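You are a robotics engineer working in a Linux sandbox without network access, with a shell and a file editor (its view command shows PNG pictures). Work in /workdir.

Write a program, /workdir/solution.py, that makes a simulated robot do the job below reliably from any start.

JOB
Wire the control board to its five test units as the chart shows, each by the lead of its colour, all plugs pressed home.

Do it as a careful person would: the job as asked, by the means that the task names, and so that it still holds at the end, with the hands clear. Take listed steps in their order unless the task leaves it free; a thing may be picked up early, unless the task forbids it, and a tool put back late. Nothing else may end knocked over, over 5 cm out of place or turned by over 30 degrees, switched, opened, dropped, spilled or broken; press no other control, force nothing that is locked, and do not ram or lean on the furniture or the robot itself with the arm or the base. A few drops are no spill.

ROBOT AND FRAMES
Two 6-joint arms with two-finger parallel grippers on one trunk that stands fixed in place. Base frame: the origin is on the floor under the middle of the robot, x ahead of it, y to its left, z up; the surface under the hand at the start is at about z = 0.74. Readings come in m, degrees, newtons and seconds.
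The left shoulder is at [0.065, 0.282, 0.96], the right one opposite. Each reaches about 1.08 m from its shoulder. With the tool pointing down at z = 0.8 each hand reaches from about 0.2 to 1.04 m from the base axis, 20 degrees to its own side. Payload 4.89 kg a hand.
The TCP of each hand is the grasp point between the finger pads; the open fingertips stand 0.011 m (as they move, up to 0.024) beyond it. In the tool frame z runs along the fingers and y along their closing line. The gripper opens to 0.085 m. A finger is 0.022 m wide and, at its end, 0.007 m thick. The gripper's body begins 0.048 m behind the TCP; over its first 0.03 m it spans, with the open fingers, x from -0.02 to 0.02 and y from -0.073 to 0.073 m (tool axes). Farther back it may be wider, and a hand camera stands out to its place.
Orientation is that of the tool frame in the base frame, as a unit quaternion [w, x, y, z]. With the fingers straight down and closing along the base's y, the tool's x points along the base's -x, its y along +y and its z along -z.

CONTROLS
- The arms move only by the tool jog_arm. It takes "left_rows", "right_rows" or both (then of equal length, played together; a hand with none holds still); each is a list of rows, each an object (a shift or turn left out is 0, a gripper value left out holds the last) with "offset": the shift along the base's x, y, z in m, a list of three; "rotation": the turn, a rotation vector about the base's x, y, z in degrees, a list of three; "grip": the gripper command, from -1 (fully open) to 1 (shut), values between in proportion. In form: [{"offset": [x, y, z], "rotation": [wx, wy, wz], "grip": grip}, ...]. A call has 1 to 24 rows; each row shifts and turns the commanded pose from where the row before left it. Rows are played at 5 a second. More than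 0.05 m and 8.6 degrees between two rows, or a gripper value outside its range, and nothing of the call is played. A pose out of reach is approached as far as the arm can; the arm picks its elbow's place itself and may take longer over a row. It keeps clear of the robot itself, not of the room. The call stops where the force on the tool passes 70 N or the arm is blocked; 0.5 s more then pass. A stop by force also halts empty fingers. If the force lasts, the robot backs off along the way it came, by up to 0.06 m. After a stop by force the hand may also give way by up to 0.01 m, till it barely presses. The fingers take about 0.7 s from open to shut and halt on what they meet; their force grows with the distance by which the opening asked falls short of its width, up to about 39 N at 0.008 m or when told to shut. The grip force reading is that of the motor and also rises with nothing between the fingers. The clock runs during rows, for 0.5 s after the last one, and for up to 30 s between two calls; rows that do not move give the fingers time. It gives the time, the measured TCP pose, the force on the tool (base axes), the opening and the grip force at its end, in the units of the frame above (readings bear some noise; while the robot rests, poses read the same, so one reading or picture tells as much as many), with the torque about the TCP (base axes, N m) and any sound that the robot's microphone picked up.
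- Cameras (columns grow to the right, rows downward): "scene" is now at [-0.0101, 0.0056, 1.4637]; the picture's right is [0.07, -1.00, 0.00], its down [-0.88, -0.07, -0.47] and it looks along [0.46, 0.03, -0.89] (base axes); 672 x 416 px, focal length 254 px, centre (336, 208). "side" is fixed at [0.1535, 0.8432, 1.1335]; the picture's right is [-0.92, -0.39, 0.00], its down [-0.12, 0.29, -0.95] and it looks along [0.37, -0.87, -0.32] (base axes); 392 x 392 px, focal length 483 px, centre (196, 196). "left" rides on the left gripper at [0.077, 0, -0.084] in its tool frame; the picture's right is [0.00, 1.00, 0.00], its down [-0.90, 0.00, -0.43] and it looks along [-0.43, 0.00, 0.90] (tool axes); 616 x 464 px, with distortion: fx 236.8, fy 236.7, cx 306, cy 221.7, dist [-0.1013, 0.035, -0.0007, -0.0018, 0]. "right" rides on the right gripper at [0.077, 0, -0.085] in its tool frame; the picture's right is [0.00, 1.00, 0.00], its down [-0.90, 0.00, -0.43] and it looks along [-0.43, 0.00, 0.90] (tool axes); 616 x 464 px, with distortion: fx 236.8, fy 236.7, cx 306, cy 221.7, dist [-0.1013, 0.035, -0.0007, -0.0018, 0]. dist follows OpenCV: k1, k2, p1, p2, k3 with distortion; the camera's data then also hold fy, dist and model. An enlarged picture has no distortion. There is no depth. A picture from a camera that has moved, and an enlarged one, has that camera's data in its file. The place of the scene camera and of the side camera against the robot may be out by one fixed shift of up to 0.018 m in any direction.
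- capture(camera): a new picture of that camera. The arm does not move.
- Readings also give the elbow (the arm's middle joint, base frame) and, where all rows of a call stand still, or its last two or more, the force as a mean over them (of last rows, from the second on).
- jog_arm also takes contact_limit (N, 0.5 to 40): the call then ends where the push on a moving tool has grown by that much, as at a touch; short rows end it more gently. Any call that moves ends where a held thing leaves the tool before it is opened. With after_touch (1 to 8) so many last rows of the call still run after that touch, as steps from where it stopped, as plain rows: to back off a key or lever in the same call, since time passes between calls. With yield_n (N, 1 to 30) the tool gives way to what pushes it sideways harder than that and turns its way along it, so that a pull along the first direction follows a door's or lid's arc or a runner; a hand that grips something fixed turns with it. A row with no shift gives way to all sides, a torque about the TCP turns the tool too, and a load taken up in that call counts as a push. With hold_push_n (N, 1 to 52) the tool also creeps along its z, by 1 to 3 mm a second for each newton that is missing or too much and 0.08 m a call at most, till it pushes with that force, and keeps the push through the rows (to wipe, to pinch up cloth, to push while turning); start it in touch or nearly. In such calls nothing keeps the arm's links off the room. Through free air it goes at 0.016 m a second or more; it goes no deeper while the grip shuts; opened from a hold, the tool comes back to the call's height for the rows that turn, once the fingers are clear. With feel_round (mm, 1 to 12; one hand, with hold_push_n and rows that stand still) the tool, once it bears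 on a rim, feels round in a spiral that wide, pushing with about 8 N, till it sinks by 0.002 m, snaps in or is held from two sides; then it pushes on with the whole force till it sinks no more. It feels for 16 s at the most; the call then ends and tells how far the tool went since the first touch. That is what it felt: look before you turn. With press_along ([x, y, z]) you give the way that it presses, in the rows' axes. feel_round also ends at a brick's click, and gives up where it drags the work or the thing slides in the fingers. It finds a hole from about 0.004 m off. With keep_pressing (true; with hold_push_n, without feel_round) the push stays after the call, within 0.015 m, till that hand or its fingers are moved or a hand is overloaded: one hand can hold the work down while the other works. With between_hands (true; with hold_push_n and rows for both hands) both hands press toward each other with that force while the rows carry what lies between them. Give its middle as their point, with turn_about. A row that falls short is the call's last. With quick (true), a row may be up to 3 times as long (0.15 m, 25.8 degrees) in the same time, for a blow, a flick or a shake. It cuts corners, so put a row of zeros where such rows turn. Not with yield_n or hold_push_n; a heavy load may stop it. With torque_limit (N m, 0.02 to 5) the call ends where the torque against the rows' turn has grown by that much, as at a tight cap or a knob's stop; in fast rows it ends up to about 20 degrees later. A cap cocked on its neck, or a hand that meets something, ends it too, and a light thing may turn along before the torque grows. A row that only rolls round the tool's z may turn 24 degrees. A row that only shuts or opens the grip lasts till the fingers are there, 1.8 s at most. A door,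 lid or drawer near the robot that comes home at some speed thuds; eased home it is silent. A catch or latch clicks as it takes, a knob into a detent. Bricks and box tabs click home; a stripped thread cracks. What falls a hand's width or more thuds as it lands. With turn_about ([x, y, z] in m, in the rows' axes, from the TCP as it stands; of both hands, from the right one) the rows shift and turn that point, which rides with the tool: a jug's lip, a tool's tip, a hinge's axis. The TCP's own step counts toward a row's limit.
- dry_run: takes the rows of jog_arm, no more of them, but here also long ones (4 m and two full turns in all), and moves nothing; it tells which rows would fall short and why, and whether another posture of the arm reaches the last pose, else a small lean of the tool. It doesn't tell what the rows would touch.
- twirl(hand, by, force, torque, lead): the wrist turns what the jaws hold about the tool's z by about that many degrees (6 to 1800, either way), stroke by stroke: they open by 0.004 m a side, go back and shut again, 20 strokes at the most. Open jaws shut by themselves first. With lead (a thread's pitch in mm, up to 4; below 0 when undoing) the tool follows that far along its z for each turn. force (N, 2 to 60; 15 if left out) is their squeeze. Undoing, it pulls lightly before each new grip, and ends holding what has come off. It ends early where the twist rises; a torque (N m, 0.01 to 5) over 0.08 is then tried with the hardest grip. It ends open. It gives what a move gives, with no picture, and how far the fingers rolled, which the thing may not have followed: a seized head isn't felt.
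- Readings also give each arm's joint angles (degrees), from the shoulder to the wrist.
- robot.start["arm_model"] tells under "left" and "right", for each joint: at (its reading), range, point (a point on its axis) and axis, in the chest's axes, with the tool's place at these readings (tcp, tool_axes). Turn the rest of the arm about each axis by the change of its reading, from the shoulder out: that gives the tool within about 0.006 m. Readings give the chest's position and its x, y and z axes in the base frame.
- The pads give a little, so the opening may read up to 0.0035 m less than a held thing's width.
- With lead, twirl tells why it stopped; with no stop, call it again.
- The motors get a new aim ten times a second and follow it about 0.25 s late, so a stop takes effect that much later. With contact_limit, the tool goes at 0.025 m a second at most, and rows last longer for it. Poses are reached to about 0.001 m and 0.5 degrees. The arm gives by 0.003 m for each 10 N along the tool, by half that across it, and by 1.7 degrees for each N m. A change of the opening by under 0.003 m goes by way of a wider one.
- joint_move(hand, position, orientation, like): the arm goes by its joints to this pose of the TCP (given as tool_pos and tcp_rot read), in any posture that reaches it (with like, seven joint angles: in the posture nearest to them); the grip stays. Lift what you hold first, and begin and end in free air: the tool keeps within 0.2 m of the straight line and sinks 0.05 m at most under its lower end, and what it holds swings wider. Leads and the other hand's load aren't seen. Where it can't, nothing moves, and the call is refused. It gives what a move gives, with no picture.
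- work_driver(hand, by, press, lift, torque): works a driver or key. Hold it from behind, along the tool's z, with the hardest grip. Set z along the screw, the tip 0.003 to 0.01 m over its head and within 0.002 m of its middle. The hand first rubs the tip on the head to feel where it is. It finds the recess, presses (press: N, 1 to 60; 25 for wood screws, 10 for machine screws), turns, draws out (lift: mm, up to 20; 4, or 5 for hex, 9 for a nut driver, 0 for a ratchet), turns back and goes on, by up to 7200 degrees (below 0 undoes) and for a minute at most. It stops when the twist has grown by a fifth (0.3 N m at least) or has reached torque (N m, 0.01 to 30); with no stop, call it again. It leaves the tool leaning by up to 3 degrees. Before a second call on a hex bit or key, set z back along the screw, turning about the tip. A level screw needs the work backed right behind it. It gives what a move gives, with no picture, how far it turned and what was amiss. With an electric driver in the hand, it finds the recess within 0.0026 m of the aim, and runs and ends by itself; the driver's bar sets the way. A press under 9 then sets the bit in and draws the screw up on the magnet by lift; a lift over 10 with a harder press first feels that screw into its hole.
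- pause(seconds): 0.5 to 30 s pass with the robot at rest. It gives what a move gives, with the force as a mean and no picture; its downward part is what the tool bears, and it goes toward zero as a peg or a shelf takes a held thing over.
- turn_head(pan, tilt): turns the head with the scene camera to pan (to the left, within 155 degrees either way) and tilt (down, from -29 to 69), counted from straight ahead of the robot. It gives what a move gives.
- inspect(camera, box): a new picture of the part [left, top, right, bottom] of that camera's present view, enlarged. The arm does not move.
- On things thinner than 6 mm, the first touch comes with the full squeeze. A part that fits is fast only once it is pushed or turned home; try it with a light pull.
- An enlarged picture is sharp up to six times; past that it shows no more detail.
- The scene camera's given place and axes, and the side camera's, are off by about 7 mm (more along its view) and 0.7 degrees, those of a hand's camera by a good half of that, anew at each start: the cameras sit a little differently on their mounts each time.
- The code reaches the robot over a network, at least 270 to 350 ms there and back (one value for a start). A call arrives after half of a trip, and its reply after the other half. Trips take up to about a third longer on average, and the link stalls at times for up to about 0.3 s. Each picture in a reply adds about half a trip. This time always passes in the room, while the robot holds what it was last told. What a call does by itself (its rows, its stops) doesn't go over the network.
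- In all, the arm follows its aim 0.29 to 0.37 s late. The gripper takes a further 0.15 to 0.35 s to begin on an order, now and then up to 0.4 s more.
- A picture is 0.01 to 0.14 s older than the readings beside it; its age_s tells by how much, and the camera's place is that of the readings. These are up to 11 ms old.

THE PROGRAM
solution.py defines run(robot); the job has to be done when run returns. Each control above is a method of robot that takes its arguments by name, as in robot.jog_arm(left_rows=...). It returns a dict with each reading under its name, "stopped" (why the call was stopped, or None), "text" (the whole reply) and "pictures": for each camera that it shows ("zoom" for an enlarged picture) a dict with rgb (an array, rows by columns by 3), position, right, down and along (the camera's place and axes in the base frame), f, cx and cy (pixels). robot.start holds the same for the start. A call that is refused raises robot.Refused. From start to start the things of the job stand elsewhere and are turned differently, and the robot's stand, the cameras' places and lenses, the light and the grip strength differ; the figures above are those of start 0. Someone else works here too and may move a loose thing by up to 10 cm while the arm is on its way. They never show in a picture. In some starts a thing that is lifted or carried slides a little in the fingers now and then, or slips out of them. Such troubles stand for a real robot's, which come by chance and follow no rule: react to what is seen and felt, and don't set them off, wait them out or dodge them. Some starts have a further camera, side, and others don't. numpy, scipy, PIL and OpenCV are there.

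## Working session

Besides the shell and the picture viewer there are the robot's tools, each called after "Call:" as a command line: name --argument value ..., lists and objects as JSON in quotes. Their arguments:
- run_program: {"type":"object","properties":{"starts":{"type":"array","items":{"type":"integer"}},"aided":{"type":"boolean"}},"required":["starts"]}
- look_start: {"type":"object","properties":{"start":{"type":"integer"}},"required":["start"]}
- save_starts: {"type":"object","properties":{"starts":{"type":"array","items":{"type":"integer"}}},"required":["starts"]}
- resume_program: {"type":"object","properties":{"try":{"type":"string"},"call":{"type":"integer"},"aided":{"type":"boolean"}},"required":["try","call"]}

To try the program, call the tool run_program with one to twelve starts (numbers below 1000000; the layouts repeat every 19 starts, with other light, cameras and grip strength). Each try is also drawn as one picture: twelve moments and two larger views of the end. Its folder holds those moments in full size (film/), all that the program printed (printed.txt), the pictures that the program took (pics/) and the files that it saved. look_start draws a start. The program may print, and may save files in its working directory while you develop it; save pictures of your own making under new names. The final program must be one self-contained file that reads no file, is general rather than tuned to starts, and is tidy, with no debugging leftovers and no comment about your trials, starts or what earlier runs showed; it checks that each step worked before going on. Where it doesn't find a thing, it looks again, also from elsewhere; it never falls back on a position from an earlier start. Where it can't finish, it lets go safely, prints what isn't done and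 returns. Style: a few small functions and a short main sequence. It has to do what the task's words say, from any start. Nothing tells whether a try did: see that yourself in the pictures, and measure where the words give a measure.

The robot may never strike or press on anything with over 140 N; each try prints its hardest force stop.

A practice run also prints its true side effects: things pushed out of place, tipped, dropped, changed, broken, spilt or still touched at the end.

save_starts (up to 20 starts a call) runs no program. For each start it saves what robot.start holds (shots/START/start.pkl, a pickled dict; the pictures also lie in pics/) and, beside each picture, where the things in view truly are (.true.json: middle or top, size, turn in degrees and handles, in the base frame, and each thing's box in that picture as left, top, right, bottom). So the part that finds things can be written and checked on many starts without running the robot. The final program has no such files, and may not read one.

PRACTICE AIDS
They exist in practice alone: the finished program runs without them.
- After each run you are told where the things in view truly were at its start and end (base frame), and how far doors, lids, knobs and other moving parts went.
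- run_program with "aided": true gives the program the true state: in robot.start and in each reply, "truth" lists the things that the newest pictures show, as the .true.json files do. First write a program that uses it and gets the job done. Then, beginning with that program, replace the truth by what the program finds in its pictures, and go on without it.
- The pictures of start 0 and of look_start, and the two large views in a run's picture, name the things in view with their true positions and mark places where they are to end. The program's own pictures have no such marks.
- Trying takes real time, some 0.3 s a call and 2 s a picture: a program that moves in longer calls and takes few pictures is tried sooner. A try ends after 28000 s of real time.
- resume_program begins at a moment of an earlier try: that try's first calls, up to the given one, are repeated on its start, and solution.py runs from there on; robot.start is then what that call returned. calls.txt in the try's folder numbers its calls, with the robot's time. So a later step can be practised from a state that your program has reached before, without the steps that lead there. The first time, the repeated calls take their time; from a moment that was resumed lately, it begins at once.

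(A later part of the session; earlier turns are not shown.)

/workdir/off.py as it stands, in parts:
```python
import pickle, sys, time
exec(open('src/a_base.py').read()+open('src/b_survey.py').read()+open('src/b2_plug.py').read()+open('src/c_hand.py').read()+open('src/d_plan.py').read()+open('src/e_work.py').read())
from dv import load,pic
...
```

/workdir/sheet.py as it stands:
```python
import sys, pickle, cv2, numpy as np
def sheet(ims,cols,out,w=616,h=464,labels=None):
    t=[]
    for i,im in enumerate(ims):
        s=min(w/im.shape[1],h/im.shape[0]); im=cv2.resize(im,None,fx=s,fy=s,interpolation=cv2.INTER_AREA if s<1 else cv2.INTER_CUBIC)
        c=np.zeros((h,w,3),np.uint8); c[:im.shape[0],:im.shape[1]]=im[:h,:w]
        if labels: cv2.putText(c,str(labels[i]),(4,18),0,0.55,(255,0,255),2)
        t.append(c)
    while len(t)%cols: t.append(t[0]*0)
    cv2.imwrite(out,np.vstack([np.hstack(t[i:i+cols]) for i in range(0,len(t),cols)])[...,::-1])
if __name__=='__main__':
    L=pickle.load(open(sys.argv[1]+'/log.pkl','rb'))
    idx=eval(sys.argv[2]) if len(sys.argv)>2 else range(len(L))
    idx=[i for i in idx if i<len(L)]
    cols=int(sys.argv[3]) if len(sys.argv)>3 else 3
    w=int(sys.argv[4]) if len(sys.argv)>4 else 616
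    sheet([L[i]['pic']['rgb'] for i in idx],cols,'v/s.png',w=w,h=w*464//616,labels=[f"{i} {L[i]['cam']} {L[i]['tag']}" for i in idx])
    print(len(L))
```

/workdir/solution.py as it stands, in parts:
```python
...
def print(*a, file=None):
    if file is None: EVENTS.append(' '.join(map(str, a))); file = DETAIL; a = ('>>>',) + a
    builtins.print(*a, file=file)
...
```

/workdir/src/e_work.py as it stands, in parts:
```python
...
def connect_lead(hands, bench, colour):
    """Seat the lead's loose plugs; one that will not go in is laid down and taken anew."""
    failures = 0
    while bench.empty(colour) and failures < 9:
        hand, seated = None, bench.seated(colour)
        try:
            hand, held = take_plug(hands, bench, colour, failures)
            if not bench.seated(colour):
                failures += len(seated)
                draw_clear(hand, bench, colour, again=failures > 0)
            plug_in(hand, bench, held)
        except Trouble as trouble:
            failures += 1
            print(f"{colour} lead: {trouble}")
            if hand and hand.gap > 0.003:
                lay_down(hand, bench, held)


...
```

View /workdir/runs/025_start89/film.png

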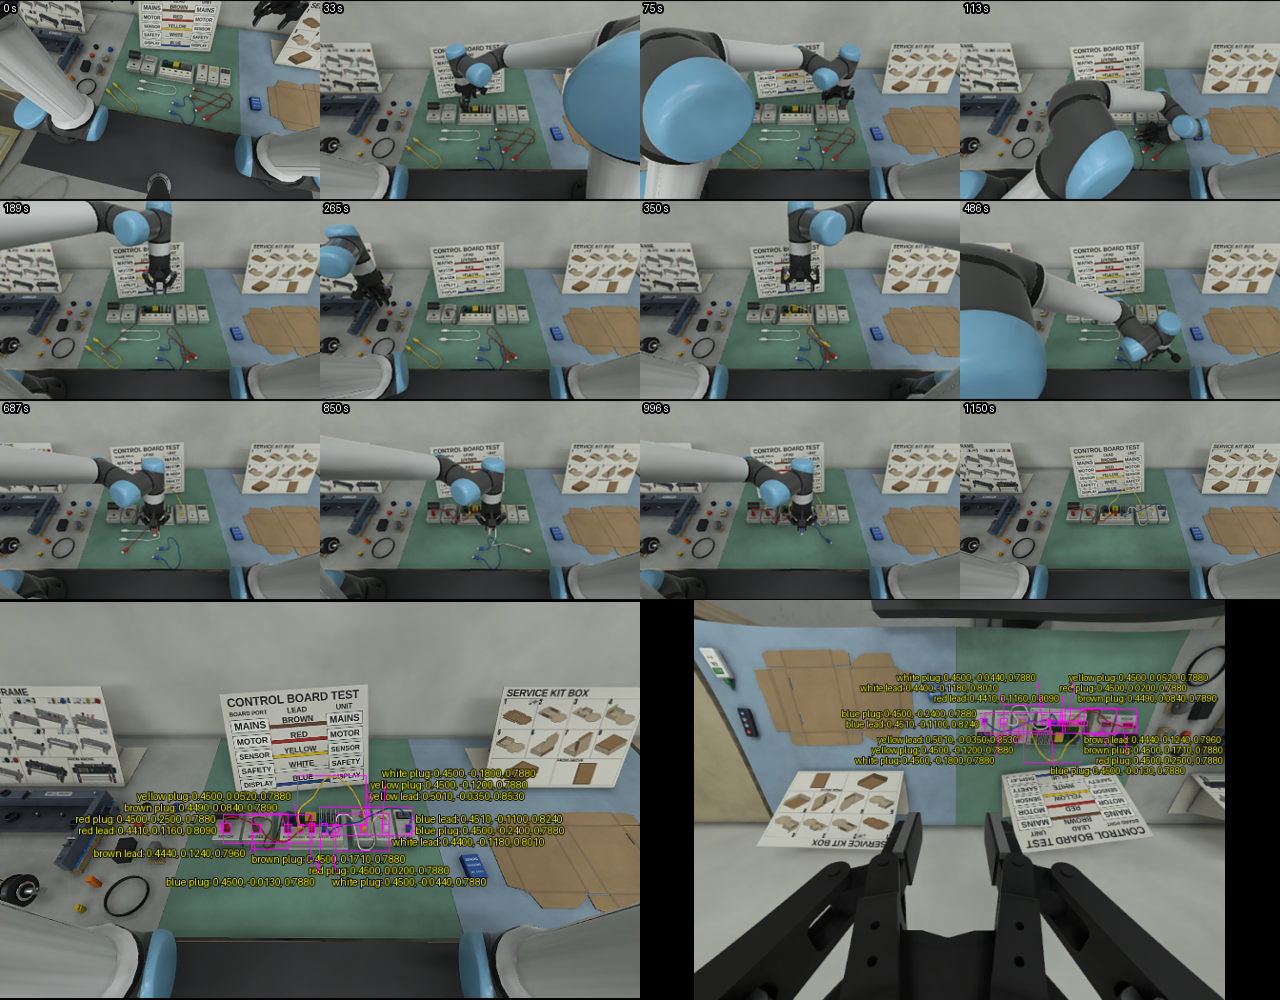

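```bash
cd /workdir && cat src/b_survey.py && python3 st.py 025 | cut -c1-330 | grep "start\|!\|-[ ]\|-$" ; grep -c "^press_again" runs/025*/detail.txt | tr '\n' ' '; python3 t39.py 025
```

```text
# ---------------------------------------------------------------- chart, sockets and labels

def word_shape(rgb):
    """A printed word, cut to its bounds and scaled so that two prints can be compared."""
    dark = ink(rgb, 15)
    count, parts, stats, _ = cv2.connectedComponentsWithStats(np.uint8(dark > 0.5 * dark.max()))
    letters = [i for i in range(1, count) if 0.6 * stats[1:, 3].max() < stats[i, 3] and stats[i, 2] > 1]
    if not letters:
        raise Trouble("a name could not be read")
    left, top, width, height = cv2.boundingRect(np.uint8(np.isin(parts, letters)))
    shape = cv2.resize(dark[top:top + height, left:left + width], (72, 14), interpolation=cv2.INTER_AREA)
    shape = cv2.GaussianBlur(shape, (0, 0), 1.0)
    return unit((shape - shape.mean()).ravel())


def chart_boxes(rgb):
    """Corners of the outlined name boxes, clockwise from the top left."""
    for level in (0.12, 0.08, 0.16, 0.05):
        outlines, _ = cv2.findContours(np.uint8(ink(rgb, 21) < level), cv2.RETR_LIST, cv2.CHAIN_APPROX_NONE)
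        boxes = []
        for outline in outlines:
            hull = cv2.convexHull(outline)
            corners = cv2.approxPolyDP(hull, 0.03 * cv2.arcLength(hull, True), True)[:, 0]
            short, long = sorted(cv2.minAreaRect(hull)[1])
            if len(corners) == 4 and short > 14 and 2.2 < long / short < 4 \
                    and cv2.contourArea(outline) > 0.7 * short * long:
                offsets = (corners - corners.mean(0)) / [3, 1]
                boxes.append(np.float32(corners[np.argsort(np.arctan2(*offsets.T[::-1]))]))
        if len(boxes) >= 10:
            size = np.median([cv2.contourArea(box) for box in boxes])
            boxes = [box for box in boxes if 0.6 < cv2.contourArea(box) / size < 1.6]
        if len(boxes) == 10:
            return boxes
    raise Trouble("the chart's boxes were not found")


def straightened(rgb, corners):
    frame = np.float32([[-2, -3], [122, -3], [122, 43], [-2, 43]])
    return cv2.warpPerspective(rgb, cv2.getPerspectiveTransform(np.float32(corners), frame), (120, 40))


def read_chart(rgb):
    """The chart's lines as {colour: (shape of the port's name, shape of the unit's name)}."""
    boxes = sorted(chart_boxes(rgb), key=lambda box: box[:, 0].mean())
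    ports, units = (sorted(side, key=lambda box: box[:, 1].mean()) for side in (boxes[:5], boxes[5:]))
    names, misfits = [], []
    for port, device in zip(ports, units):
        names.append([word_shape(straightened(rgb, box)) for box in (port, device)])
        paper = np.percentile(straightened(rgb, port), 75, axis=(0, 1))
        between = straightened(rgb, [port[1], device[0], device[3], port[2]]) / paper
        lines = cv2.blur(np.float32(np.percentile(between, 75, axis=1)), (1, 5))
        bar = lines[lines.sum(1).argmin()]
        misfits.append([np.linalg.norm(bar - tint) for tint in TINTS.values()])
    _, colours = linear_sum_assignment(misfits)
    return {list(TINTS)[colour]: pair for colour, pair in zip(colours, names)}


def socket_marks(view, height):
    """Middles of the small dark rectangles on light faces that lie at this height."""
    step = 0.0005
    grid = plan_grid(view.point(np.array(view.rgb.shape[1::-1]) / 2, height), 0.2, 0.4, step)
    plan = view.sample(grid)
    dark, white = ink(plan, 25), np.percentile(view.rgb, 97, axis=(0, 1))
    outlines, _ = cv2.findContours(np.uint8(dark > 0.17), cv2.RETR_LIST, cv2.CHAIN_APPROX_NONE)
    marks = []
    for outline in outlines:
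        left, top, width, depth = cv2.boundingRect(outline)
        if not (17 <= width <= 34 and 9 <= depth <= 24 and 1.15 < width / depth < 2.2
                and cv2.contourArea(outline) > 0.72 * (width - 1) * (depth - 1) and min(left, top) > 8):
            continue
        around = np.s_[top - 8:top + depth + 8, left - 8:left + width + 8]
        rim = np.ones(dark[around].shape, bool)
        rim[4:-4, 4:-4] = False
        face = np.median(plan[around][rim], 0) / white
        if dark[around][rim].mean() < 0.06 and face.min() > 0.75 * face.max() and view.sees(grid[around]).all():
            weight = np.clip(dark[around] * 6 - 0.6, 0, 1) * ~rim
            marks.append(np.tensordot(weight, grid[around], 2) / weight.sum())
    return marks


def in_one_row(marks):
    """The most marks that stand on one line across the bench, from right to left."""
    marks = np.reshape(sorted(marks, key=lambda mark: mark[1]), (-1, 3))
    best = marks[:0]
    for i, first in enumerate(marks):
        for last in marks[i + 1:]:
            along = unit(last - first)
            row = marks[np.abs((marks - first) @ np.cross(Z, along)) < 0.004]
            if along[1] > 0.95 and len(row) > len(best):
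                best = row
    return best


def adjust(views, sockets, offset):
    """Sockets and the hand camera's mounting error that agree best with all the views."""
    sightings = []
    for view in views:
        for mark in socket_marks(view, sockets[:, 2].mean()):
            gaps = np.linalg.norm(sockets - mark, axis=1)
            if gaps.min() < 0.014:
                sightings.append((view, gaps.argmin(), view.pixel(mark)))
    if np.bincount([index for _, index, _ in sightings], minlength=len(sockets)).min() < 1:
        raise Trouble("a socket was not seen from near")

    def misfit(values):
        error, places = np.r_[values[:6], offset], values[6:].reshape(-1, 3)
        pixels = [view.correct(error).pixel(places[index]) - seen for view, index, seen in sightings]
        level = places[:, 2] - places[:, 2].mean()
        return np.r_[np.ravel(pixels), level / 0.001, values[:3] / 0.02, values[3:6] / 0.03]

    fit = least_squares(misfit, np.r_[np.zeros(6), sockets.ravel()], loss="soft_l1", f_scale=0.4, x_scale=0.001)
    if np.median(np.abs(fit.fun)) > 0.6:
        raise Trouble("the views of the sockets disagree")
    return fit.x[6:].reshape(-1, 3), np.r_[fit.x[:6], offset]


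def label_shape(views, socket, half_width):
    """The word printed before a socket, from the view that shows it largest."""
    grid = plan_grid(socket - LABEL_BEFORE * X, 0.0075, half_width, 0.0003)
    showing = [view for view in views if view.sees(grid).all()]
    if not showing:
        raise Trouble("a label was not seen")
    view = max(showing, key=lambda v: cv2.contourArea(np.float32(v.pixel(grid[[0, 0, -1, -1], [0, -1, -1, 0]]))))
    return word_shape(view.sample(grid))


def assign_sockets(chart, sockets, views):
    """{colour: (board port, unit socket)}; the board's ports are the five closest together."""
    first = np.argmin(sockets[4:, 1] - sockets[:-4, 1])
    on_board = np.isin(np.arange(10), np.arange(first, first + 5))
    sides = []
    for side, group in enumerate((sockets[on_board], sockets[~on_board])):
        half_width = min(np.diff(group[:, 1]).min() / 2, 0.024)
        labels = [label_shape(views, socket, half_width) for socket in group]
        likeness = np.array([[words[side] @ label for label in labels] for words in chart.values()])
        rows, columns = linear_sum_assignment(-likeness)
        if (likeness.argmax(1) != columns).sum() > 1 or likeness[rows, columns].mean() < 0.6:
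            raise Trouble("the labels do not match the chart")
        sides.append(group[columns])
    return dict(zip(chart, zip(*sides)))


025_start75 row 0.50 
  br1L s43 @0/44+ |br2L -198,181 y142 r-90 s37 !plug cannot be sea |br2L -176,88 y-176 r10 s37 @0/37+ 
025_start78 row 0.45 
  wh1L s43 @0/44- @0/45+ |wh2R -79,-80 y-136 r6 s49 @0/54+
025_start79 row 0.50 
  wh1L s37 !plug cannot be sea |wh1L -195,-175 y-95 r0 s37 @0/38+ |wh2R -114,-172 y153 r35 s49 @-0/50+ 
025_start80 row 0.50 
  ye1L s37 @-0/38+ |ye2R -180,-178 y-123 r12 s43 @-0/39- @0/16- !plug cannot be sea |ye2R -204,-81 y151 r5 s43 @-0/45+ 
  re1L s43 @1/43+ |re2L -161,187 y126 r-65 s43 !thing was in the f |re2L -182,201 y135 r-90 s43 !thing was in the f |re2L -201,208 y141 r-45 s37 @-0/37+ 
  wh1L s37 @0/37+ |wh2R -169,-162 y-145 r47 s49 !fingers missed the |wh2R -211,-147 y-151 r61 s37 @90/37+ 
025_start82 row 0.45 
025_start83 row 0.45 
  bl1L s37 !thing was in the f |bl1L -169,72 y62 r0 s37 @0/39+ |bl2R -158,-158 y-145 r-90 s49 @90/53+
025_start85 row 0.45 
  br1L s37 @0/39+ |br2L -186,181 y146 r-90 s37 !thing was in the f |br2L -192,179 y140 r78 s37 @-90/37+ 
  bl1L s37 @0/39+ |bl2R -134,-105 y-134 r0 s55 !plug cannot be sea |bl2L -165,-92 y-150 r0 s49 @-0/52+
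025_start86 row 0.50 
  ye1L s37 @-0/37+ |ye2R -185,-186 y-126 r-90 s37 !thing was in the f |ye2R -194,-207 y-139 r0 s37 @-0/36+ 
  bl1L s37 !thing was in the f |bl1L -173,162 y59 r0 s37 @0/44+ |bl2R -133,-198 y-137 r-90 s49 @90/52+
025_start87 row 0.50 
  br1L s37 @-0/37+ |br2L -160,156 y137 r-55 s43 !plug cannot be sea |br2L -191,109 y154 r-90 s37 @-90/41+ 
  re1L s37 @-0/43+ |re2L -180,184 y145 r90 s43 !thing was in the f |re2L -191,189 y151 r90 s43 @-90/45+ 
025_start88 row 0.45 
  br1L s37 @-0/37+ |br2L -166,166 y137 r-90 s43 !plug is not square |br2L -203,98 y145 r-90 s37 @-90/37+ 
  ye1L s37 @0/41+ |ye2R -177,-187 y-143 r-90 s37 !thing was in the f |ye2R -146,-170 y-146 r-90 s43 @90/44+ |re1L -140,-174 y71 r0 s37 @-0/41- @0/50+ |re2R -158,173 y123 r0 s49 @1/48+ 
025_start89 row 0.45 
  ye1L s31 @0/33+ |ye2R -152,-184 y-122 r-86 s37 !plug is not square |ye2R -177,-86 y-165 r-6 s37 @-0/36+ |re1L -206,-177 y-128 r0 s37 !thing was in the f |re1L -212,-133 y-166 r0 s43 !fingers missed the |re1L -202,-169 y-127 r0 s43 !thing was in the f |re1L -213,-124 y-166 r0 s43 @0/44+ UNPLUG @-0/38+ |re2R -172,155 y141 r0 s49
025_start92 row 0.50 
runs/025_start75/detail.txt:0 runs/025_start78/detail.txt:0 runs/025_start79/detail.txt:1 runs/025_start80/detail.txt:0 runs/025_start82/detail.txt:0 runs/025_start83/detail.txt:0 runs/025_start85/detail.txt:0 runs/025_start86/detail.txt:2 runs/025_start87/detail.txt:0 runs/025_start88/detail.txt:0 runs/025_start89/detail.txt:0 runs/025_start92/detail.txt:1 121 [-4.7  -2.7  -1.   -0.6  -0.2   0.3   0.78  0.9 ]
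('025_start78', 'white', np.float64(0.006), False, False, np.float64(9.9), np.float64(10.2), np.float64(4.9))
('025_start78', 'white', np.float64(-0.13), True, False, np.float64(0.7), np.float64(1.0), np.float64(0.5))
('025_start79', 'white', np.float64(-0.18), True, False, np.float64(0.6), np.float64(0.9), np.float64(0.2))
('025_start80', 'yellow', np.float64(-0.173), False, False, np.float64(5.5), np.float64(5.9), np.float64(5.9))
('025_start80', 'yellow', np.float64(-0.167), False, False, np.float64(2.4), np.float64(2.7), np.float64(3.1))
('025_start80', 'white', np.float64(-0.248), True, False, np.float64(0.8), np.float64(0.7), np.float64(0.7))
('025_start85', 'brown', np.float64(0.188), True, False, np.float64(0.9), np.float64(1.8), np.float64(0.9))
('025_start88', 'red', np.float64(0.02), False, False, np.float64(2.3), np.float64(2.3), np.float64(2.9))
('025_start89', 'brown', np.float64(0.084), True, True, np.float64(-2.0), np.float64(2.7), np.float64(-2.5))
('025_start92', 'brown', np.float64(0.084), True, True, np.float64(-4.7), np.float64(-1.7), np.float64(-5.0))
```

```bash
cd /workdir && python3 - <<'P'
p='src/e_work.py'; s=open(p).read()
def rep(a,b):
    global s
    assert s.count(a)==1,a
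    s=s.replace(a,b)
rep('''    except Trouble as trouble:
        print(f"The wiring is not finished''','''    except (Trouble, robot.Refused) as trouble:
        print(f"The wiring is not finished''')
open(p,'w').write(s)
P
./build.sh; awk 'length>120{print FILENAME": "FNR}' solution.py; python3 -m pyflakes solution.py 2>&1 | head; grep -n "truth\|open(\|pickle\|start [0-9]" solution.py; python3 - <<'P'
import ast,re
src=open('/workdir/solution.py').read(); t=ast.parse(src)
names=[n.name for n in ast.walk(t) if isinstance(n,(ast.FunctionDef,ast.ClassDef))]+[x.id for n in t.body if isinstance(n,ast.Assign) for x in ast.walk(n.targets[0]) if isinstance(x,ast.Name)]
print('unused:',[n for n in names if len(re.findall(r'\b'+n+r'\b',src))<2])
print('longest:',sorted(((n.end_lineno-n.lineno+1,n.name) for n in ast.walk(t) if isinstance(n,ast.FunctionDef)),reverse=True)[:8])
P
rm -rf src_v8; cp -r src src_v8; cp solution.py final_v8.py; md5sum solution.py
```

```text
1189 ../solution.py
python3.13: No module named pyflakes
unused: ['run']
longest: [(21, 'take_plug'), (21, 'socket_marks'), (21, 'plug_in'), (21, 'measure_plug'), (21, 'adjust'), (20, 'pick_up'), (19, 'chart_boxes'), (17, 'plug_spots')]
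dd2d06348b6ae3630f7f5dce70079405  solution.py
```

Call:
run_program --starts '[95,96,97,98,99,100,101,102,103,104,105,106]'

```text
start 95: the program ran to its end; ended at 986 s after 439 calls; force stops 0; side effects: none; picture: runs/026_start95/film.png
truly, at the start (base frame, m): brown lead middle [0.309, -0.127, 0.743]; brown plug middle [0.328, -0.02, 0.746], turned -23.0 degrees; brown plug middle [0.372, -0.039, 0.746], turned -23.0 degrees; red lead middle [0.236, -0.12, 0.744]; red plug middle [0.211, -0.014, 0.746], turned 1.0 degrees; red plug middle [0.259, -0.013, 0.747], turned 0.0 degrees; yellow lead middle [0.297, 0.247, 0.743]; yellow plug middle [0.335, 0.322, 0.746], turned -7.0 degrees; yellow plug middle [0.383, 0.316, 0.746], turned -8.0 degrees; white lead middle [0.317, 0.134, 0.743]; white plug middle [0.318, 0.244, 0.746], turned -16.0 degrees; white plug middle [0.364, 0.231, 0.746], turned -16.0 degrees; blue lead middle [0.254, -0.037, 0.743]; blue plug middle [0.229, 0.069, 0.746], turned 0.0 degrees; blue plug middle [0.277, 0.069, 0.746], turned 0.0 degrees; wiring chart middle [0.68, -0.045, 0.873], turned -95.0 degrees
truly, at the end (base frame, m): brown lead middle [0.45, 0.122, 0.797]; brown plug middle [0.45, 0.084, 0.788], turned 90.0 degrees; brown plug middle [0.45, 0.17, 0.788], turned -90.0 degrees; red lead middle [0.441, 0.133, 0.812]; red plug middle [0.449, 0.25, 0.788], turned 91.0 degrees; red plug middle [0.45, 0.02, 0.788], turned 90.0 degrees; yellow lead middle [0.466, -0.059, 0.821]; yellow plug middle [0.45, 0.052, 0.788], turned 90.0 degrees; yellow plug middle [0.449, -0.12, 0.788], turned 90.0 degrees; white lead middle [0.44, -0.118, 0.8]; white plug middle [0.45, -0.044, 0.788], turned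 89.0 degrees; white plug middle [0.45, -0.18, 0.788], turned 90.0 degrees; blue lead middle [0.436, -0.113, 0.807]; blue plug middle [0.45, -0.24, 0.788], turned -90.0 degrees; blue plug middle [0.45, -0.012, 0.788], turned 90.0 degrees
All five leads are plugged in.

start 96: the program ran to its end; ended at 959 s after 438 calls; force stops 0; side effects: none; picture: runs/026_start96/film.png
truly, at the start (base frame, m): brown lead middle [0.331, -0.167, 0.743]; brown plug middle [0.316, -0.06, 0.747], turned -5.0 degrees; brown plug middle [0.364, -0.063, 0.746], turned -5.0 degrees; red lead middle [0.262, -0.297, 0.743]; red plug middle [0.242, -0.19, 0.746], turned -2.0 degrees; red plug middle [0.29, -0.192, 0.746], turned -2.0 degrees; yellow lead middle [0.343, 0.221, 0.743]; yellow plug middle [0.294, 0.318, 0.746], turned 14.0 degrees; yellow plug middle [0.341, 0.329, 0.746], turned 14.0 degrees; white lead middle [0.351, 0.064, 0.743]; white plug middle [0.316, 0.167, 0.746], turned 6.0 degrees; white plug middle [0.364, 0.172, 0.746], turned 6.0 degrees; blue lead middle [0.3, -0.039, 0.743]; blue plug middle [0.23, 0.044, 0.746], turned 27.0 degrees; blue plug middle [0.273, 0.065, 0.746], turned 27.0 degrees; wiring chart middle [0.723, -0.031, 0.873], turned -80.0 degrees
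truly, at the end (base frame, m): brown lead middle [0.5, 0.115, 0.803]; brown plug middle [0.449, 0.084, 0.789], turned 90.0 degrees; brown plug middle [0.45, 0.17, 0.788], turned -89.0 degrees; red lead middle [0.442, 0.131, 0.815]; red plug middle [0.45, 0.25, 0.788], turned 90.0 degrees; red plug middle [0.45, 0.02, 0.788], turned 90.0 degrees; yellow lead middle [0.48, -0.048, 0.818]; yellow plug middle [0.45, 0.052, 0.788], turned 90.0 degrees; yellow plug middle [0.45, -0.12, 0.788], turned 90.0 degrees; white lead middle [0.453, -0.1, 0.798]; white plug middle [0.45, -0.18, 0.788], turned -90.0 degrees; white plug middle [0.45, -0.044, 0.788], turned 90.0 degrees; blue lead middle [0.455, -0.118, 0.823]; blue plug middle [0.45, -0.24, 0.788], turned -90.0 degrees; blue plug middle [0.45, -0.012, 0.788], turned 90.0 degrees
All five leads are plugged in.

start 97: the program ran to its end; ended at 1011 s after 465 calls; force stops 0; side effects: none; picture: runs/026_start97/film.png
truly, at the start (base frame, m): brown lead middle [0.38, -0.091, 0.743]; brown plug middle [0.329, 0.003, 0.746], turned 19.0 degrees; brown plug middle [0.374, 0.019, 0.746], turned 19.0 degrees; red lead middle [0.286, -0.166, 0.743]; red plug middle [0.24, -0.067, 0.746], turned 12.0 degrees; red plug middle [0.287, -0.057, 0.746], turned 12.0 degrees; yellow lead middle [0.374, 0.276, 0.743]; yellow plug middle [0.366, 0.384, 0.746], turned -9.0 degrees; yellow plug middle [0.414, 0.377, 0.746], turned -9.0 degrees; white lead middle [0.366, 0.116, 0.743]; white plug middle [0.325, 0.206, 0.746], turned 26.0 degrees; white plug middle [0.368, 0.228, 0.746], turned 26.0 degrees; blue lead middle [0.223, 0.024, 0.743]; blue plug middle [0.243, 0.13, 0.746], turned -24.0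 degrees; blue plug middle [0.287, 0.111, 0.746], turned -24.0 degrees; wiring chart middle [0.711, -0.004, 0.873], turned -98.0 degrees
truly, at the end (base frame, m): brown lead middle [0.467, 0.186, 0.818]; brown plug middle [0.45, 0.134, 0.788], turned 91.0 degrees; brown plug middle [0.45, 0.22, 0.788], turned -90.0 degrees; red lead middle [0.448, 0.18, 0.824]; red plug middle [0.45, 0.3, 0.788], turned 89.0 degrees; red plug middle [0.45, 0.07, 0.788], turned 90.0 degrees; yellow lead middle [0.47, 0.007, 0.804]; yellow plug middle [0.45, 0.102, 0.788], turned 89.0 degrees; yellow plug middle [0.45, -0.07, 0.788], turned 89.0 degrees; white lead middle [0.44, -0.068, 0.802]; white plug middle [0.45, 0.006, 0.788], turned 90.0 degrees; white plug middle [0.45, -0.13, 0.788], turned 90.0 degrees; blue lead middle [0.448, -0.079, 0.83]; blue plug middle [0.45, -0.19, 0.788], turned -90.0 degrees; blue plug middle [0.45, 0.038, 0.788], turned 90.0 degrees
white lead: the hand did not get through
All five leads are plugged in.

start 98: the program ran to its end; ended at 910 s after 426 calls; force stops 0; side effects: none; picture: runs/026_start98/film.png
truly, at the start (base frame, m): brown lead middle [0.373, -0.162, 0.743]; brown plug middle [0.375, -0.053, 0.746], turned -14.0 degrees; brown plug middle [0.422, -0.065, 0.746], turned -15.0 degrees; red lead middle [0.304, -0.255, 0.743]; red plug middle [0.286, -0.147, 0.746], turned -4.0 degrees; red plug middle [0.334, -0.15, 0.747], turned -4.0 degrees; yellow lead middle [0.279, 0.205, 0.743]; yellow plug middle [0.297, 0.312, 0.746], turned -22.0 degrees; yellow plug middle [0.341, 0.294, 0.746], turned -22.0 degrees; white lead middle [0.426, 0.163, 0.743]; white plug middle [0.385, 0.262,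 0.746], turned 14.0 degrees; white plug middle [0.432, 0.273, 0.746], turned 14.0 degrees; blue lead middle [0.32, -0.067, 0.743]; blue plug middle [0.296, 0.009, 0.746], turned 35.0 degrees; blue plug middle [0.335, 0.036, 0.746], turned 35.0 degrees; wiring chart middle [0.759, 0.034, 0.873], turned -80.0 degrees
truly, at the end (base frame, m): brown lead middle [0.497, 0.124, 0.796]; brown plug middle [0.5, 0.084, 0.788], turned 90.0 degrees; brown plug middle [0.5, 0.17, 0.788], turned -90.0 degrees; red lead middle [0.5, 0.131, 0.826]; red plug middle [0.5, 0.25, 0.788], turned 89.0 degrees; red plug middle [0.5, 0.02, 0.788], turned 91.0 degrees; yellow lead middle [0.539, -0.023, 0.814]; yellow plug middle [0.5, -0.12, 0.788], turned -91.0 degrees; yellow plug middle [0.5, 0.052, 0.788], turned 90.0 degrees; white lead middle [0.49, -0.118, 0.8]; white plug middle [0.5, -0.044, 0.788], turned 88.0 degrees; white plug middle [0.5, -0.18, 0.788], turned 90.0 degrees; blue lead middle [0.505, -0.148, 0.821]; blue plug middle [0.5, -0.24, 0.788], turned 90.0 degrees; blue plug middle [0.5, -0.012, 0.788], turned 90.0 degrees
All five leads are plugged in.

start 99: the program ran to its end; ended at 1105 s after 528 calls; force stops 0; side effects: none; picture: runs/026_start99/film.png
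truly, at the start (base frame, m): brown lead middle [0.397, -0.177, 0.743]; brown plug middle [0.374, -0.071, 0.746], turned -1.0 degrees; brown plug middle [0.422, -0.072, 0.746], turned -1.0 degrees; red lead middle [0.361, -0.286, 0.743]; red plug middle [0.301, -0.196, 0.746], turned 21.0 degrees; red plug middle [0.345, -0.179, 0.747], turned 21.0 degrees; yellow lead middle [0.406, 0.169, 0.743]; yellow plug middle [0.332, 0.249, 0.746], turned 30.0 degrees; yellow plug middle [0.374, 0.273, 0.746], turned 30.0 degrees; white lead middle [0.335, 0.048, 0.743]; white plug middle [0.312, 0.154, 0.746], turned -1.0 degrees; white plug middle [0.36, 0.153, 0.746], turned -1.0 degrees; blue lead middle [0.322, -0.097, 0.743]; blue plug middle [0.295, -0.006, 0.746], turned 24.0 degrees; blue plug middle [0.339, 0.013, 0.747], turned 24.0 degrees; thumb bolt middle [0.525, 0.38, 0.763], turned -90.0 degrees
truly, at the end (base frame, m): brown lead middle [0.55, 0.065, 0.798]; brown plug middle [0.5, 0.034, 0.788], turned 90.0 degrees; brown plug middle [0.5, 0.12, 0.788], turned -88.0 degrees; red lead middle [0.502, 0.082, 0.821]; red plug middle [0.5, 0.2, 0.788], turned 90.0 degrees; red plug middle [0.501, -0.03, 0.788], turned 90.0 degrees; yellow lead middle [0.489, -0.089, 0.795]; yellow plug middle [0.5, 0.002, 0.788], turned 87.0 degrees; yellow plug middle [0.5, -0.17, 0.788], turned 89.0 degrees; white lead middle [0.49, -0.149, 0.797]; white plug middle [0.5, -0.23, 0.788], turned -90.0 degrees; white plug middle [0.5, -0.094, 0.788], turned 90.0 degrees; blue lead middle [0.506, -0.197, 0.83]; blue plug middle [0.5, -0.29, 0.788], turned 90.0 degrees; blue plug middle [0.5, -0.062, 0.789], turned 90.0 degrees
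yellow lead: something was in the fingers' way
yellow lead: something was in the fingers' way
red lead: something was in the fingers' way
red lead: something was in the fingers' way
All five leads are plugged in.

start 100: the program ran to its end; ended at 991 s after 460 calls; force stops 0; side effects: none; picture: runs/026_start100/film.png
truly, at the start (base frame, m): brown lead middle [0.371, -0.19, 0.743]; brown plug middle [0.336, -0.087, 0.746], turned 6.0 degrees; brown plug middle [0.383, -0.082, 0.746], turned 6.0 degrees; red lead middle [0.22, -0.266, 0.743]; red plug middle [0.217, -0.157, 0.747], turned -11.0 degrees; red plug middle [0.264, -0.166, 0.747], turned -11.0 degrees; yellow lead middle [0.29, 0.21, 0.743]; yellow plug middle [0.291, 0.318, 0.746], turned -13.0 degrees; yellow plug middle [0.338, 0.307, 0.746], turned -13.0 degrees; white lead middle [0.375, 0.063, 0.743]; white plug middle [0.331, 0.159, 0.746], turned 18.0 degrees; white plug middle [0.377, 0.174, 0.746], turned 18.0 degrees; blue lead middle [0.25, -0.096, 0.743]; blue plug middle [0.241, -0.002, 0.746], turned -26.0 degrees; blue plug middle [0.284, -0.023, 0.746], turned -26.0 degrees; wiring chart middle [0.69, 0.027, 0.873], turned -91.0 degrees
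truly, at the end (base frame, m): brown lead middle [0.463, 0.137, 0.818]; brown plug middle [0.45, 0.084, 0.788], turned 90.0 degrees; brown plug middle [0.45, 0.172, 0.789], turned -90.0 degrees; red lead middle [0.444, 0.13, 0.815]; red plug middle [0.45, 0.25, 0.788], turned 90.0 degrees; red plug middle [0.45, 0.02, 0.788], turned 90.0 degrees; yellow lead middle [0.468, -0.045, 0.818]; yellow plug middle [0.45, 0.052, 0.788], turned 90.0 degrees; yellow plug middle [0.45, -0.12, 0.788], turned 91.0 degrees; white lead middle [0.438, -0.118, 0.801]; white plug middle [0.449, -0.044, 0.789], turned 90.0 degrees; white plug middle [0.45, -0.18, 0.788], turned 90.0 degrees; blue lead middle [0.438, -0.098, 0.805]; blue plug middle [0.45, -0.24, 0.788], turned -89.0 degrees; blue plug middle [0.45, -0.012, 0.788], turned 90.0 degrees
All five leads are plugged in.

start 101: the program ran to its end; ended at 924 s after 432 calls; force stops 0; side effects: none; picture: runs/026_start101/film.png
truly, at the start (base frame, m): brown lead middle [0.367, -0.144, 0.743]; brown plug middle [0.335, -0.04, 0.746], turned 5.0 degrees; brown plug middle [0.383, -0.037, 0.747], turned 5.0 degrees; red lead middle [0.265, -0.309, 0.743]; red plug middle [0.243, -0.202, 0.746], turned -2.0 degrees; red plug middle [0.291, -0.204, 0.746], turned -2.0 degrees; yellow lead middle [0.308, 0.218, 0.743]; yellow plug middle [0.277, 0.322, 0.746], turned 4.0 degrees; yellow plug middle [0.325, 0.325, 0.746], turned 4.0 degrees; white lead middle [0.366, 0.0, 0.743]; white plug middle [0.323, 0.1, 0.746], turned 11.0 degrees; white plug middle [0.37, 0.109, 0.746], turned 11.0 degrees; blue lead middle [0.237, -0.059, 0.743]; blue plug middle [0.208, 0.046, 0.746], turned 2.0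 degrees; blue plug middle [0.256, 0.048, 0.746], turned 2.0 degrees; wiring chart middle [0.67, -0.014, 0.873], turned -82.0 degrees
truly, at the end (base frame, m): brown lead middle [0.451, 0.121, 0.797]; brown plug middle [0.45, 0.084, 0.788], turned 89.0 degrees; brown plug middle [0.45, 0.17, 0.788], turned -91.0 degrees; red lead middle [0.442, 0.134, 0.811]; red plug middle [0.45, 0.25, 0.788], turned 90.0 degrees; red plug middle [0.45, 0.02, 0.788], turned 90.0 degrees; yellow lead middle [0.458, -0.048, 0.811]; yellow plug middle [0.45, 0.052, 0.788], turned 88.0 degrees; yellow plug middle [0.45, -0.12, 0.788], turned 90.0 degrees; white lead middle [0.439, -0.118, 0.8]; white plug middle [0.45, -0.044, 0.788], turned 89.0 degrees; white plug middle [0.45, -0.179, 0.788], turned 90.0 degrees; blue lead middle [0.452, -0.122, 0.816]; blue plug middle [0.45, -0.24, 0.788], turned -90.0 degrees; blue plug middle [0.45, -0.012, 0.788], turned 90.0 degrees
All five leads are plugged in.

start 102: the program ran to its end; ended at 1311 s after 624 calls; force stops 1, the hardest at 70 N; side effects: none; picture: runs/026_start102/film.png
truly, at the start (base frame, m): brown lead middle [0.332, -0.148, 0.743]; brown plug middle [0.326, -0.04, 0.746], turned -10.0 degrees; brown plug middle [0.374, -0.048, 0.746], turned -10.0 degrees; red lead middle [0.232, -0.279, 0.743]; red plug middle [0.221, -0.171, 0.746], turned -7.0 degrees; red plug middle [0.269, -0.176, 0.746], turned -7.0 degrees; yellow lead middle [0.312, 0.193, 0.743]; yellow plug middle [0.297, 0.299, 0.746], turned -1.0 degrees; yellow plug middle [0.345, 0.298, 0.746], turned -1.0 degrees; white lead middle [0.353, 0.062, 0.743]; white plug middle [0.343, 0.17, 0.746], turned -8.0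 degrees; white plug middle [0.391, 0.164, 0.746], turned -8.0 degrees; blue lead middle [0.224, -0.008, 0.743]; blue plug middle [0.248, 0.094, 0.746], turned -29.0 degrees; blue plug middle [0.292, 0.079, 0.746], turned -28.0 degrees; thumb bolt middle [0.475, 0.43, 0.763], turned -90.0 degrees
truly, at the end (base frame, m): brown lead middle [0.452, 0.12, 0.799]; brown plug middle [0.45, 0.085, 0.788], turned 90.0 degrees; brown plug middle [0.45, 0.17, 0.788], turned -91.0 degrees; red lead middle [0.435, 0.13, 0.802]; red plug middle [0.45, 0.25, 0.788], turned 90.0 degrees; red plug middle [0.45, 0.02, 0.788], turned 91.0 degrees; yellow lead middle [0.455, -0.043, 0.804]; yellow plug middle [0.45, -0.12, 0.788], turned -92.0 degrees; yellow plug middle [0.45, 0.052, 0.788], turned -92.0 degrees; white lead middle [0.439, -0.117, 0.799]; white plug middle [0.451, -0.044, 0.788], turned 89.0 degrees; white plug middle [0.45, -0.18, 0.788], turned 89.0 degrees; blue lead middle [0.441, -0.111, 0.81]; blue plug middle [0.45, -0.239, 0.788], turned -91.0 degrees; blue plug middle [0.45, -0.012, 0.788], turned 89.0 degrees
yellow lead: the plug cannot be seated as it is held
blue lead: something was in the fingers' way
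All five leads are plugged in.

start 103: the program ran to its end; ended at 910 s after 421 calls; force stops 0; side effects: none; picture: runs/026_start103/film.png
truly, at the start (base frame, m): brown lead middle [0.43, -0.079, 0.743]; brown plug middle [0.381, 0.016, 0.746], turned 17.0 degrees; brown plug middle [0.427, 0.03, 0.747], turned 17.0 degrees; red lead middle [0.316, -0.273, 0.743]; red plug middle [0.306, -0.164, 0.746], turned -7.0 degrees; red plug middle [0.353, -0.171, 0.746], turned -7.0 degrees; yellow lead middle [0.346, 0.252, 0.743]; yellow plug middle [0.375, 0.356, 0.746], turned -28.0 degrees; yellow plug middle [0.417, 0.334, 0.746], turned -28.0 degrees; white lead middle [0.403, 0.083, 0.748]; white plug middle [0.384, 0.169, 0.746], turned -6.0 degrees; white plug middle [0.432, 0.164, 0.746], turned -6.0 degrees; blue lead middle [0.26, -0.04, 0.743]; blue plug middle [0.286, 0.065, 0.746], turned -27.0 degrees; blue plug middle [0.329, 0.044, 0.746], turned -27.0 degrees; thumb bolt middle [0.525, 0.48, 0.763], turned -90.0 degrees
truly, at the end (base frame, m): brown lead middle [0.503, 0.17, 0.8]; brown plug middle [0.5, 0.134, 0.788], turned 90.0 degrees; brown plug middle [0.5, 0.22, 0.788], turned -91.0 degrees; red lead middle [0.493, 0.183, 0.815]; red plug middle [0.5, 0.3, 0.788], turned 90.0 degrees; red plug middle [0.5, 0.07, 0.788], turned 90.0 degrees; yellow lead middle [0.519, 0.004, 0.819]; yellow plug middle [0.5, 0.102, 0.788], turned 89.0 degrees; yellow plug middle [0.5, -0.07, 0.788], turned 90.0 degrees; white lead middle [0.479, -0.069, 0.785]; white plug middle [0.5, 0.006, 0.788], turned 89.0 degrees; white plug middle [0.5, -0.13, 0.788], turned 90.0 degrees; blue lead middle [0.498, -0.074, 0.816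]; blue plug middle [0.5, -0.19, 0.788], turned -90.0 degrees; blue plug middle [0.5, 0.038, 0.788], turned 90.0 degrees
All five leads are plugged in.

start 104: the program ran to its end; ended at 999 s after 482 calls; force stops 0; side effects: none; picture: runs/026_start104/film.png
truly, at the start (base frame, m): brown lead middle [0.323, -0.196, 0.743]; brown plug middle [0.322, -0.088, 0.746], turned -13.0 degrees; brown plug middle [0.369, -0.098, 0.746], turned -13.0 degrees; red lead middle [0.236, -0.137, 0.743]; red plug middle [0.212, -0.03, 0.746], turned 0.0 degrees; red plug middle [0.26, -0.031, 0.747], turned 0.0 degrees; yellow lead middle [0.249, 0.185, 0.743]; yellow plug middle [0.239, 0.293, 0.746], turned -8.0 degrees; yellow plug middle [0.287, 0.286, 0.746], turned -8.0 degrees; white lead middle [0.344, 0.075, 0.743]; white plug middle [0.332, 0.183, 0.746], turned -6.0 degrees; white plug middle [0.379, 0.178, 0.746], turned -6.0 degrees; blue lead middle [0.269, -0.024, 0.743]; blue plug middle [0.243, 0.052, 0.746], turned 16.0 degrees; blue plug middle [0.29, 0.065, 0.746], turned 16.0 degrees; wiring chart middle [0.693, -0.046, 0.873], turned -94.0 degrees
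truly, at the end (base frame, m): brown lead middle [0.514, 0.13, 0.846]; brown plug middle [0.45, 0.084, 0.788], turned 90.0 degrees; brown plug middle [0.451, 0.17, 0.788], turned 90.0 degrees; red lead middle [0.436, 0.13, 0.806]; red plug middle [0.45, 0.25, 0.788], turned 90.0 degrees; red plug middle [0.45, 0.02, 0.788], turned 90.0 degrees; yellow lead middle [0.496, -0.026, 0.808]; yellow plug middle [0.45, -0.12, 0.788], turned -89.0 degrees; yellow plug middle [0.45, 0.052, 0.788], turned 90.0 degrees; white lead middle [0.439, -0.117, 0.799]; white plug middle [0.45, -0.044, 0.788], turned 90.0 degrees; white plug middle [0.45, -0.18, 0.788], turned 90.0 degrees; blue lead middle [0.484, -0.136, 0.829]; blue plug middle [0.45, -0.24, 0.788], turned 90.0 degrees; blue plug middle [0.45, -0.012, 0.788], turned 90.0 degrees
brown lead: the plug cannot be seated as it is held
All five leads are plugged in.

start 105: the program ran to its end; ended at 1034 s after 493 calls; force stops 0; side effects: none; picture: runs/026_start105/film.png
truly, at the start (base frame, m): brown lead middle [0.42, -0.083, 0.743]; brown plug middle [0.375, 0.016, 0.746], turned 11.0 degrees; brown plug middle [0.422, 0.026, 0.747], turned 11.0 degrees; red lead middle [0.287, -0.175, 0.743]; red plug middle [0.292, -0.066, 0.746], turned -16.0 degrees; red plug middle [0.338, -0.079, 0.746], turned -16.0 degrees; yellow lead middle [0.355, 0.242, 0.743]; yellow plug middle [0.387, 0.345, 0.746], turned -30.0 degrees; yellow plug middle [0.428, 0.321, 0.746], turned -30.0 degrees; white lead middle [0.4, 0.083, 0.743]; white plug middle [0.381, 0.157, 0.746], turned -8.0 degrees; white plug middle [0.429, 0.15, 0.746], turned -8.0 degrees; blue lead middle [0.269, 0.059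, 0.743]; blue plug middle [0.287, 0.166, 0.746], turned -23.0 degrees; blue plug middle [0.332, 0.147, 0.746], turned -23.0 degrees; thumb bolt middle [0.525, 0.48, 0.763], turned -90.0 degrees
truly, at the end (base frame, m): brown lead middle [0.503, 0.169, 0.8]; brown plug middle [0.5, 0.134, 0.788], turned 90.0 degrees; brown plug middle [0.5, 0.22, 0.788], turned -90.0 degrees; red lead middle [0.488, 0.171, 0.809]; red plug middle [0.5, 0.07, 0.788], turned 91.0 degrees; red plug middle [0.499, 0.3, 0.788], turned -90.0 degrees; yellow lead middle [0.522, 0.009, 0.807]; yellow plug middle [0.5, 0.102, 0.788], turned 89.0 degrees; yellow plug middle [0.5, -0.07, 0.788], turned 90.0 degrees; white lead middle [0.475, -0.07, 0.779]; white plug middle [0.5, 0.006, 0.788], turned 89.0 degrees; white plug middle [0.5, -0.13, 0.788], turned 90.0 degrees; blue lead middle [0.487, -0.077, 0.817]; blue plug middle [0.5, -0.19, 0.788], turned -90.0 degrees; blue plug middle [0.5, 0.038, 0.788], turned 90.0 degrees
survey: the ten sockets were not found
yellow lead: something was in the fingers' way
All five leads are plugged in.

start 106: the program ran to its end; ended at 1183 s after 534 calls; force stops 0; side effects: none; picture: runs/026_start106/film.png
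truly, at the start (base frame, m): brown lead middle [0.365, -0.16, 0.743]; brown plug middle [0.367, -0.05, 0.746], turned -16.0 degrees; brown plug middle [0.414, -0.063, 0.746], turned -15.0 degrees; red lead middle [0.294, -0.22, 0.743]; red plug middle [0.284, -0.111, 0.746], turned -7.0 degrees; red plug middle [0.329, -0.118, 0.746], turned -10.0 degrees; yellow lead middle [0.39, 0.2, 0.743]; yellow plug middle [0.35, 0.301, 0.746], turned 9.0 degrees; yellow plug middle [0.398, 0.308, 0.746], turned 9.0 degrees; white lead middle [0.424, 0.116, 0.744]; white plug middle [0.383, 0.216, 0.746], turned 12.0 degrees; white plug middle [0.43, 0.226, 0.746], turned 12.0 degrees; blue lead middle [0.302, -0.037, 0.743]; blue plug middle [0.296, 0.062, 0.746], turned -19.0 degrees; blue plug middle [0.342, 0.046, 0.746], turned -19.0 degrees; thumb bolt middle [0.525, 0.43, 0.763], turned -90.0 degrees
truly, at the end (base frame, m): brown lead middle [0.501, 0.12, 0.799]; brown plug middle [0.5, 0.084, 0.788], turned 89.0 degrees; brown plug middle [0.5, 0.17, 0.788], turned -90.0 degrees; red lead middle [0.501, 0.133, 0.825]; red plug middle [0.5, 0.25, 0.788], turned 90.0 degrees; red plug middle [0.5, 0.02, 0.788], turned 90.0 degrees; yellow lead middle [0.51, -0.047, 0.81]; yellow plug middle [0.5, 0.051, 0.788], turned 89.0 degrees; yellow plug middle [0.5, -0.12, 0.788], turned 89.0 degrees; white lead middle [0.486, -0.104, 0.798]; white plug middle [0.5, -0.044, 0.788], turned 90.0 degrees; white plug middle [0.5, -0.18, 0.788], turned 90.0 degrees; blue lead middle [0.492, -0.104, 0.81]; blue plug middle [0.5, -0.24, 0.788], turned -90.0 degrees; blue plug middle [0.498, -0.011, 0.79], turned 90.0 degrees
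brown lead: the plug cannot be seated as it is held
white lead: the plug cannot be seated as it is held
All five leads are plugged in.
```

```bash
cd /workdir && ls runs/026_start106 runs/026_start106/pics | head -12; ls runs/026_start106/pics | tail -42 | tr '\n' ' '; echo; head -5 runs/026_start102/calls.txt | cut -c1-300; grep -n -i "force\|70" runs/026_start102/calls.txt | grep -i "stop" | cut -c1-300 | head
```

```text
runs/026_start106:
calls.txt
film
film.png
pics
printed.txt
solution.py

runs/026_start106/pics:
000_left.json
000_left.png
000_right.json
480_zoom.json 480_zoom.png 482_zoom.json 482_zoom.png 488_zoom.json 488_zoom.png 500_zoom.json 500_zoom.png 514_zoom.json 514_zoom.png 515_zoom.json 515_zoom.png 517_zoom.json 517_zoom.png 519_zoom.json 519_zoom.png 525_zoom.json 525_zoom.png 535_zoom.json 535_zoom.png 552_zoom.json 552_zoom.png 555_zoom.json 555_zoom.png 558_zoom.json 558_zoom.png 561_zoom.json 561_zoom.png 564_zoom.json 564_zoom.png 570_zoom.json 570_zoom.png 573_zoom.json 573_zoom.png 576_zoom.json 576_zoom.png 579_zoom.json 579_zoom.png 582_zoom.json 582_zoom.png 585_zoom.json 585_zoom.png 
1 2.4 s jog_arm
2 5.4 s jog_arm
3 6.9 s turn_head
4 7.3 s capture
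5 7.8 s inspect
```

```bash
cd /workdir && grep -v "jog_arm$\|inspect$\|capture$\|turn_head$" runs/026_start102/calls.txt | head -20 | cut -c1-300; cat runs/026_start106/pics/585_zoom.json | tr -d ' \n' | cut -c1-600; python3 - <<'P'
import cv2,glob
from sheet import sheet
fs=sorted(glob.glob('runs/026_start106/pics/*_zoom.png'))[-11:]
fs=['runs/026_start106/pics/%d_zoom.png'%n for n in (500,514)]+fs[5:]
sheet([cv2.imread(f)[...,::-1] for f in fs],4,'v/s.png',w=480,h=360,labels=[f[-12:-9] for f in fs])
P
```

```text
57 96.6 s dry_run
58 96.9 s dry_run
59 97.4 s dry_run
72 143.7 s dry_run
75 150.9 s dry_run
93 185.8 s dry_run
104 204.4 s dry_run
107 211.1 s dry_run
128 249.6 s dry_run
129 250.0 s dry_run
130 250.3 s dry_run
141 297.1 s dry_run
155 326.2 s dry_run
156 326.6 s dry_run
157 326.9 s dry_run
169 367.4 s dry_run
172 374.7 s dry_run
192 414.5 s dry_run
193 414.8 s dry_run
194 415.1 s dry_run
{"position":[0.288,-0.0133,0.9288],"right":[-0.0016,1.0,-0.0044],"down":[0.8617,0.0035,0.5074],"along":[0.5074,-0.003,-0.8617],"f":1297.9,"cx":300.6,"cy":-406.0,"age_s":0.026}
```

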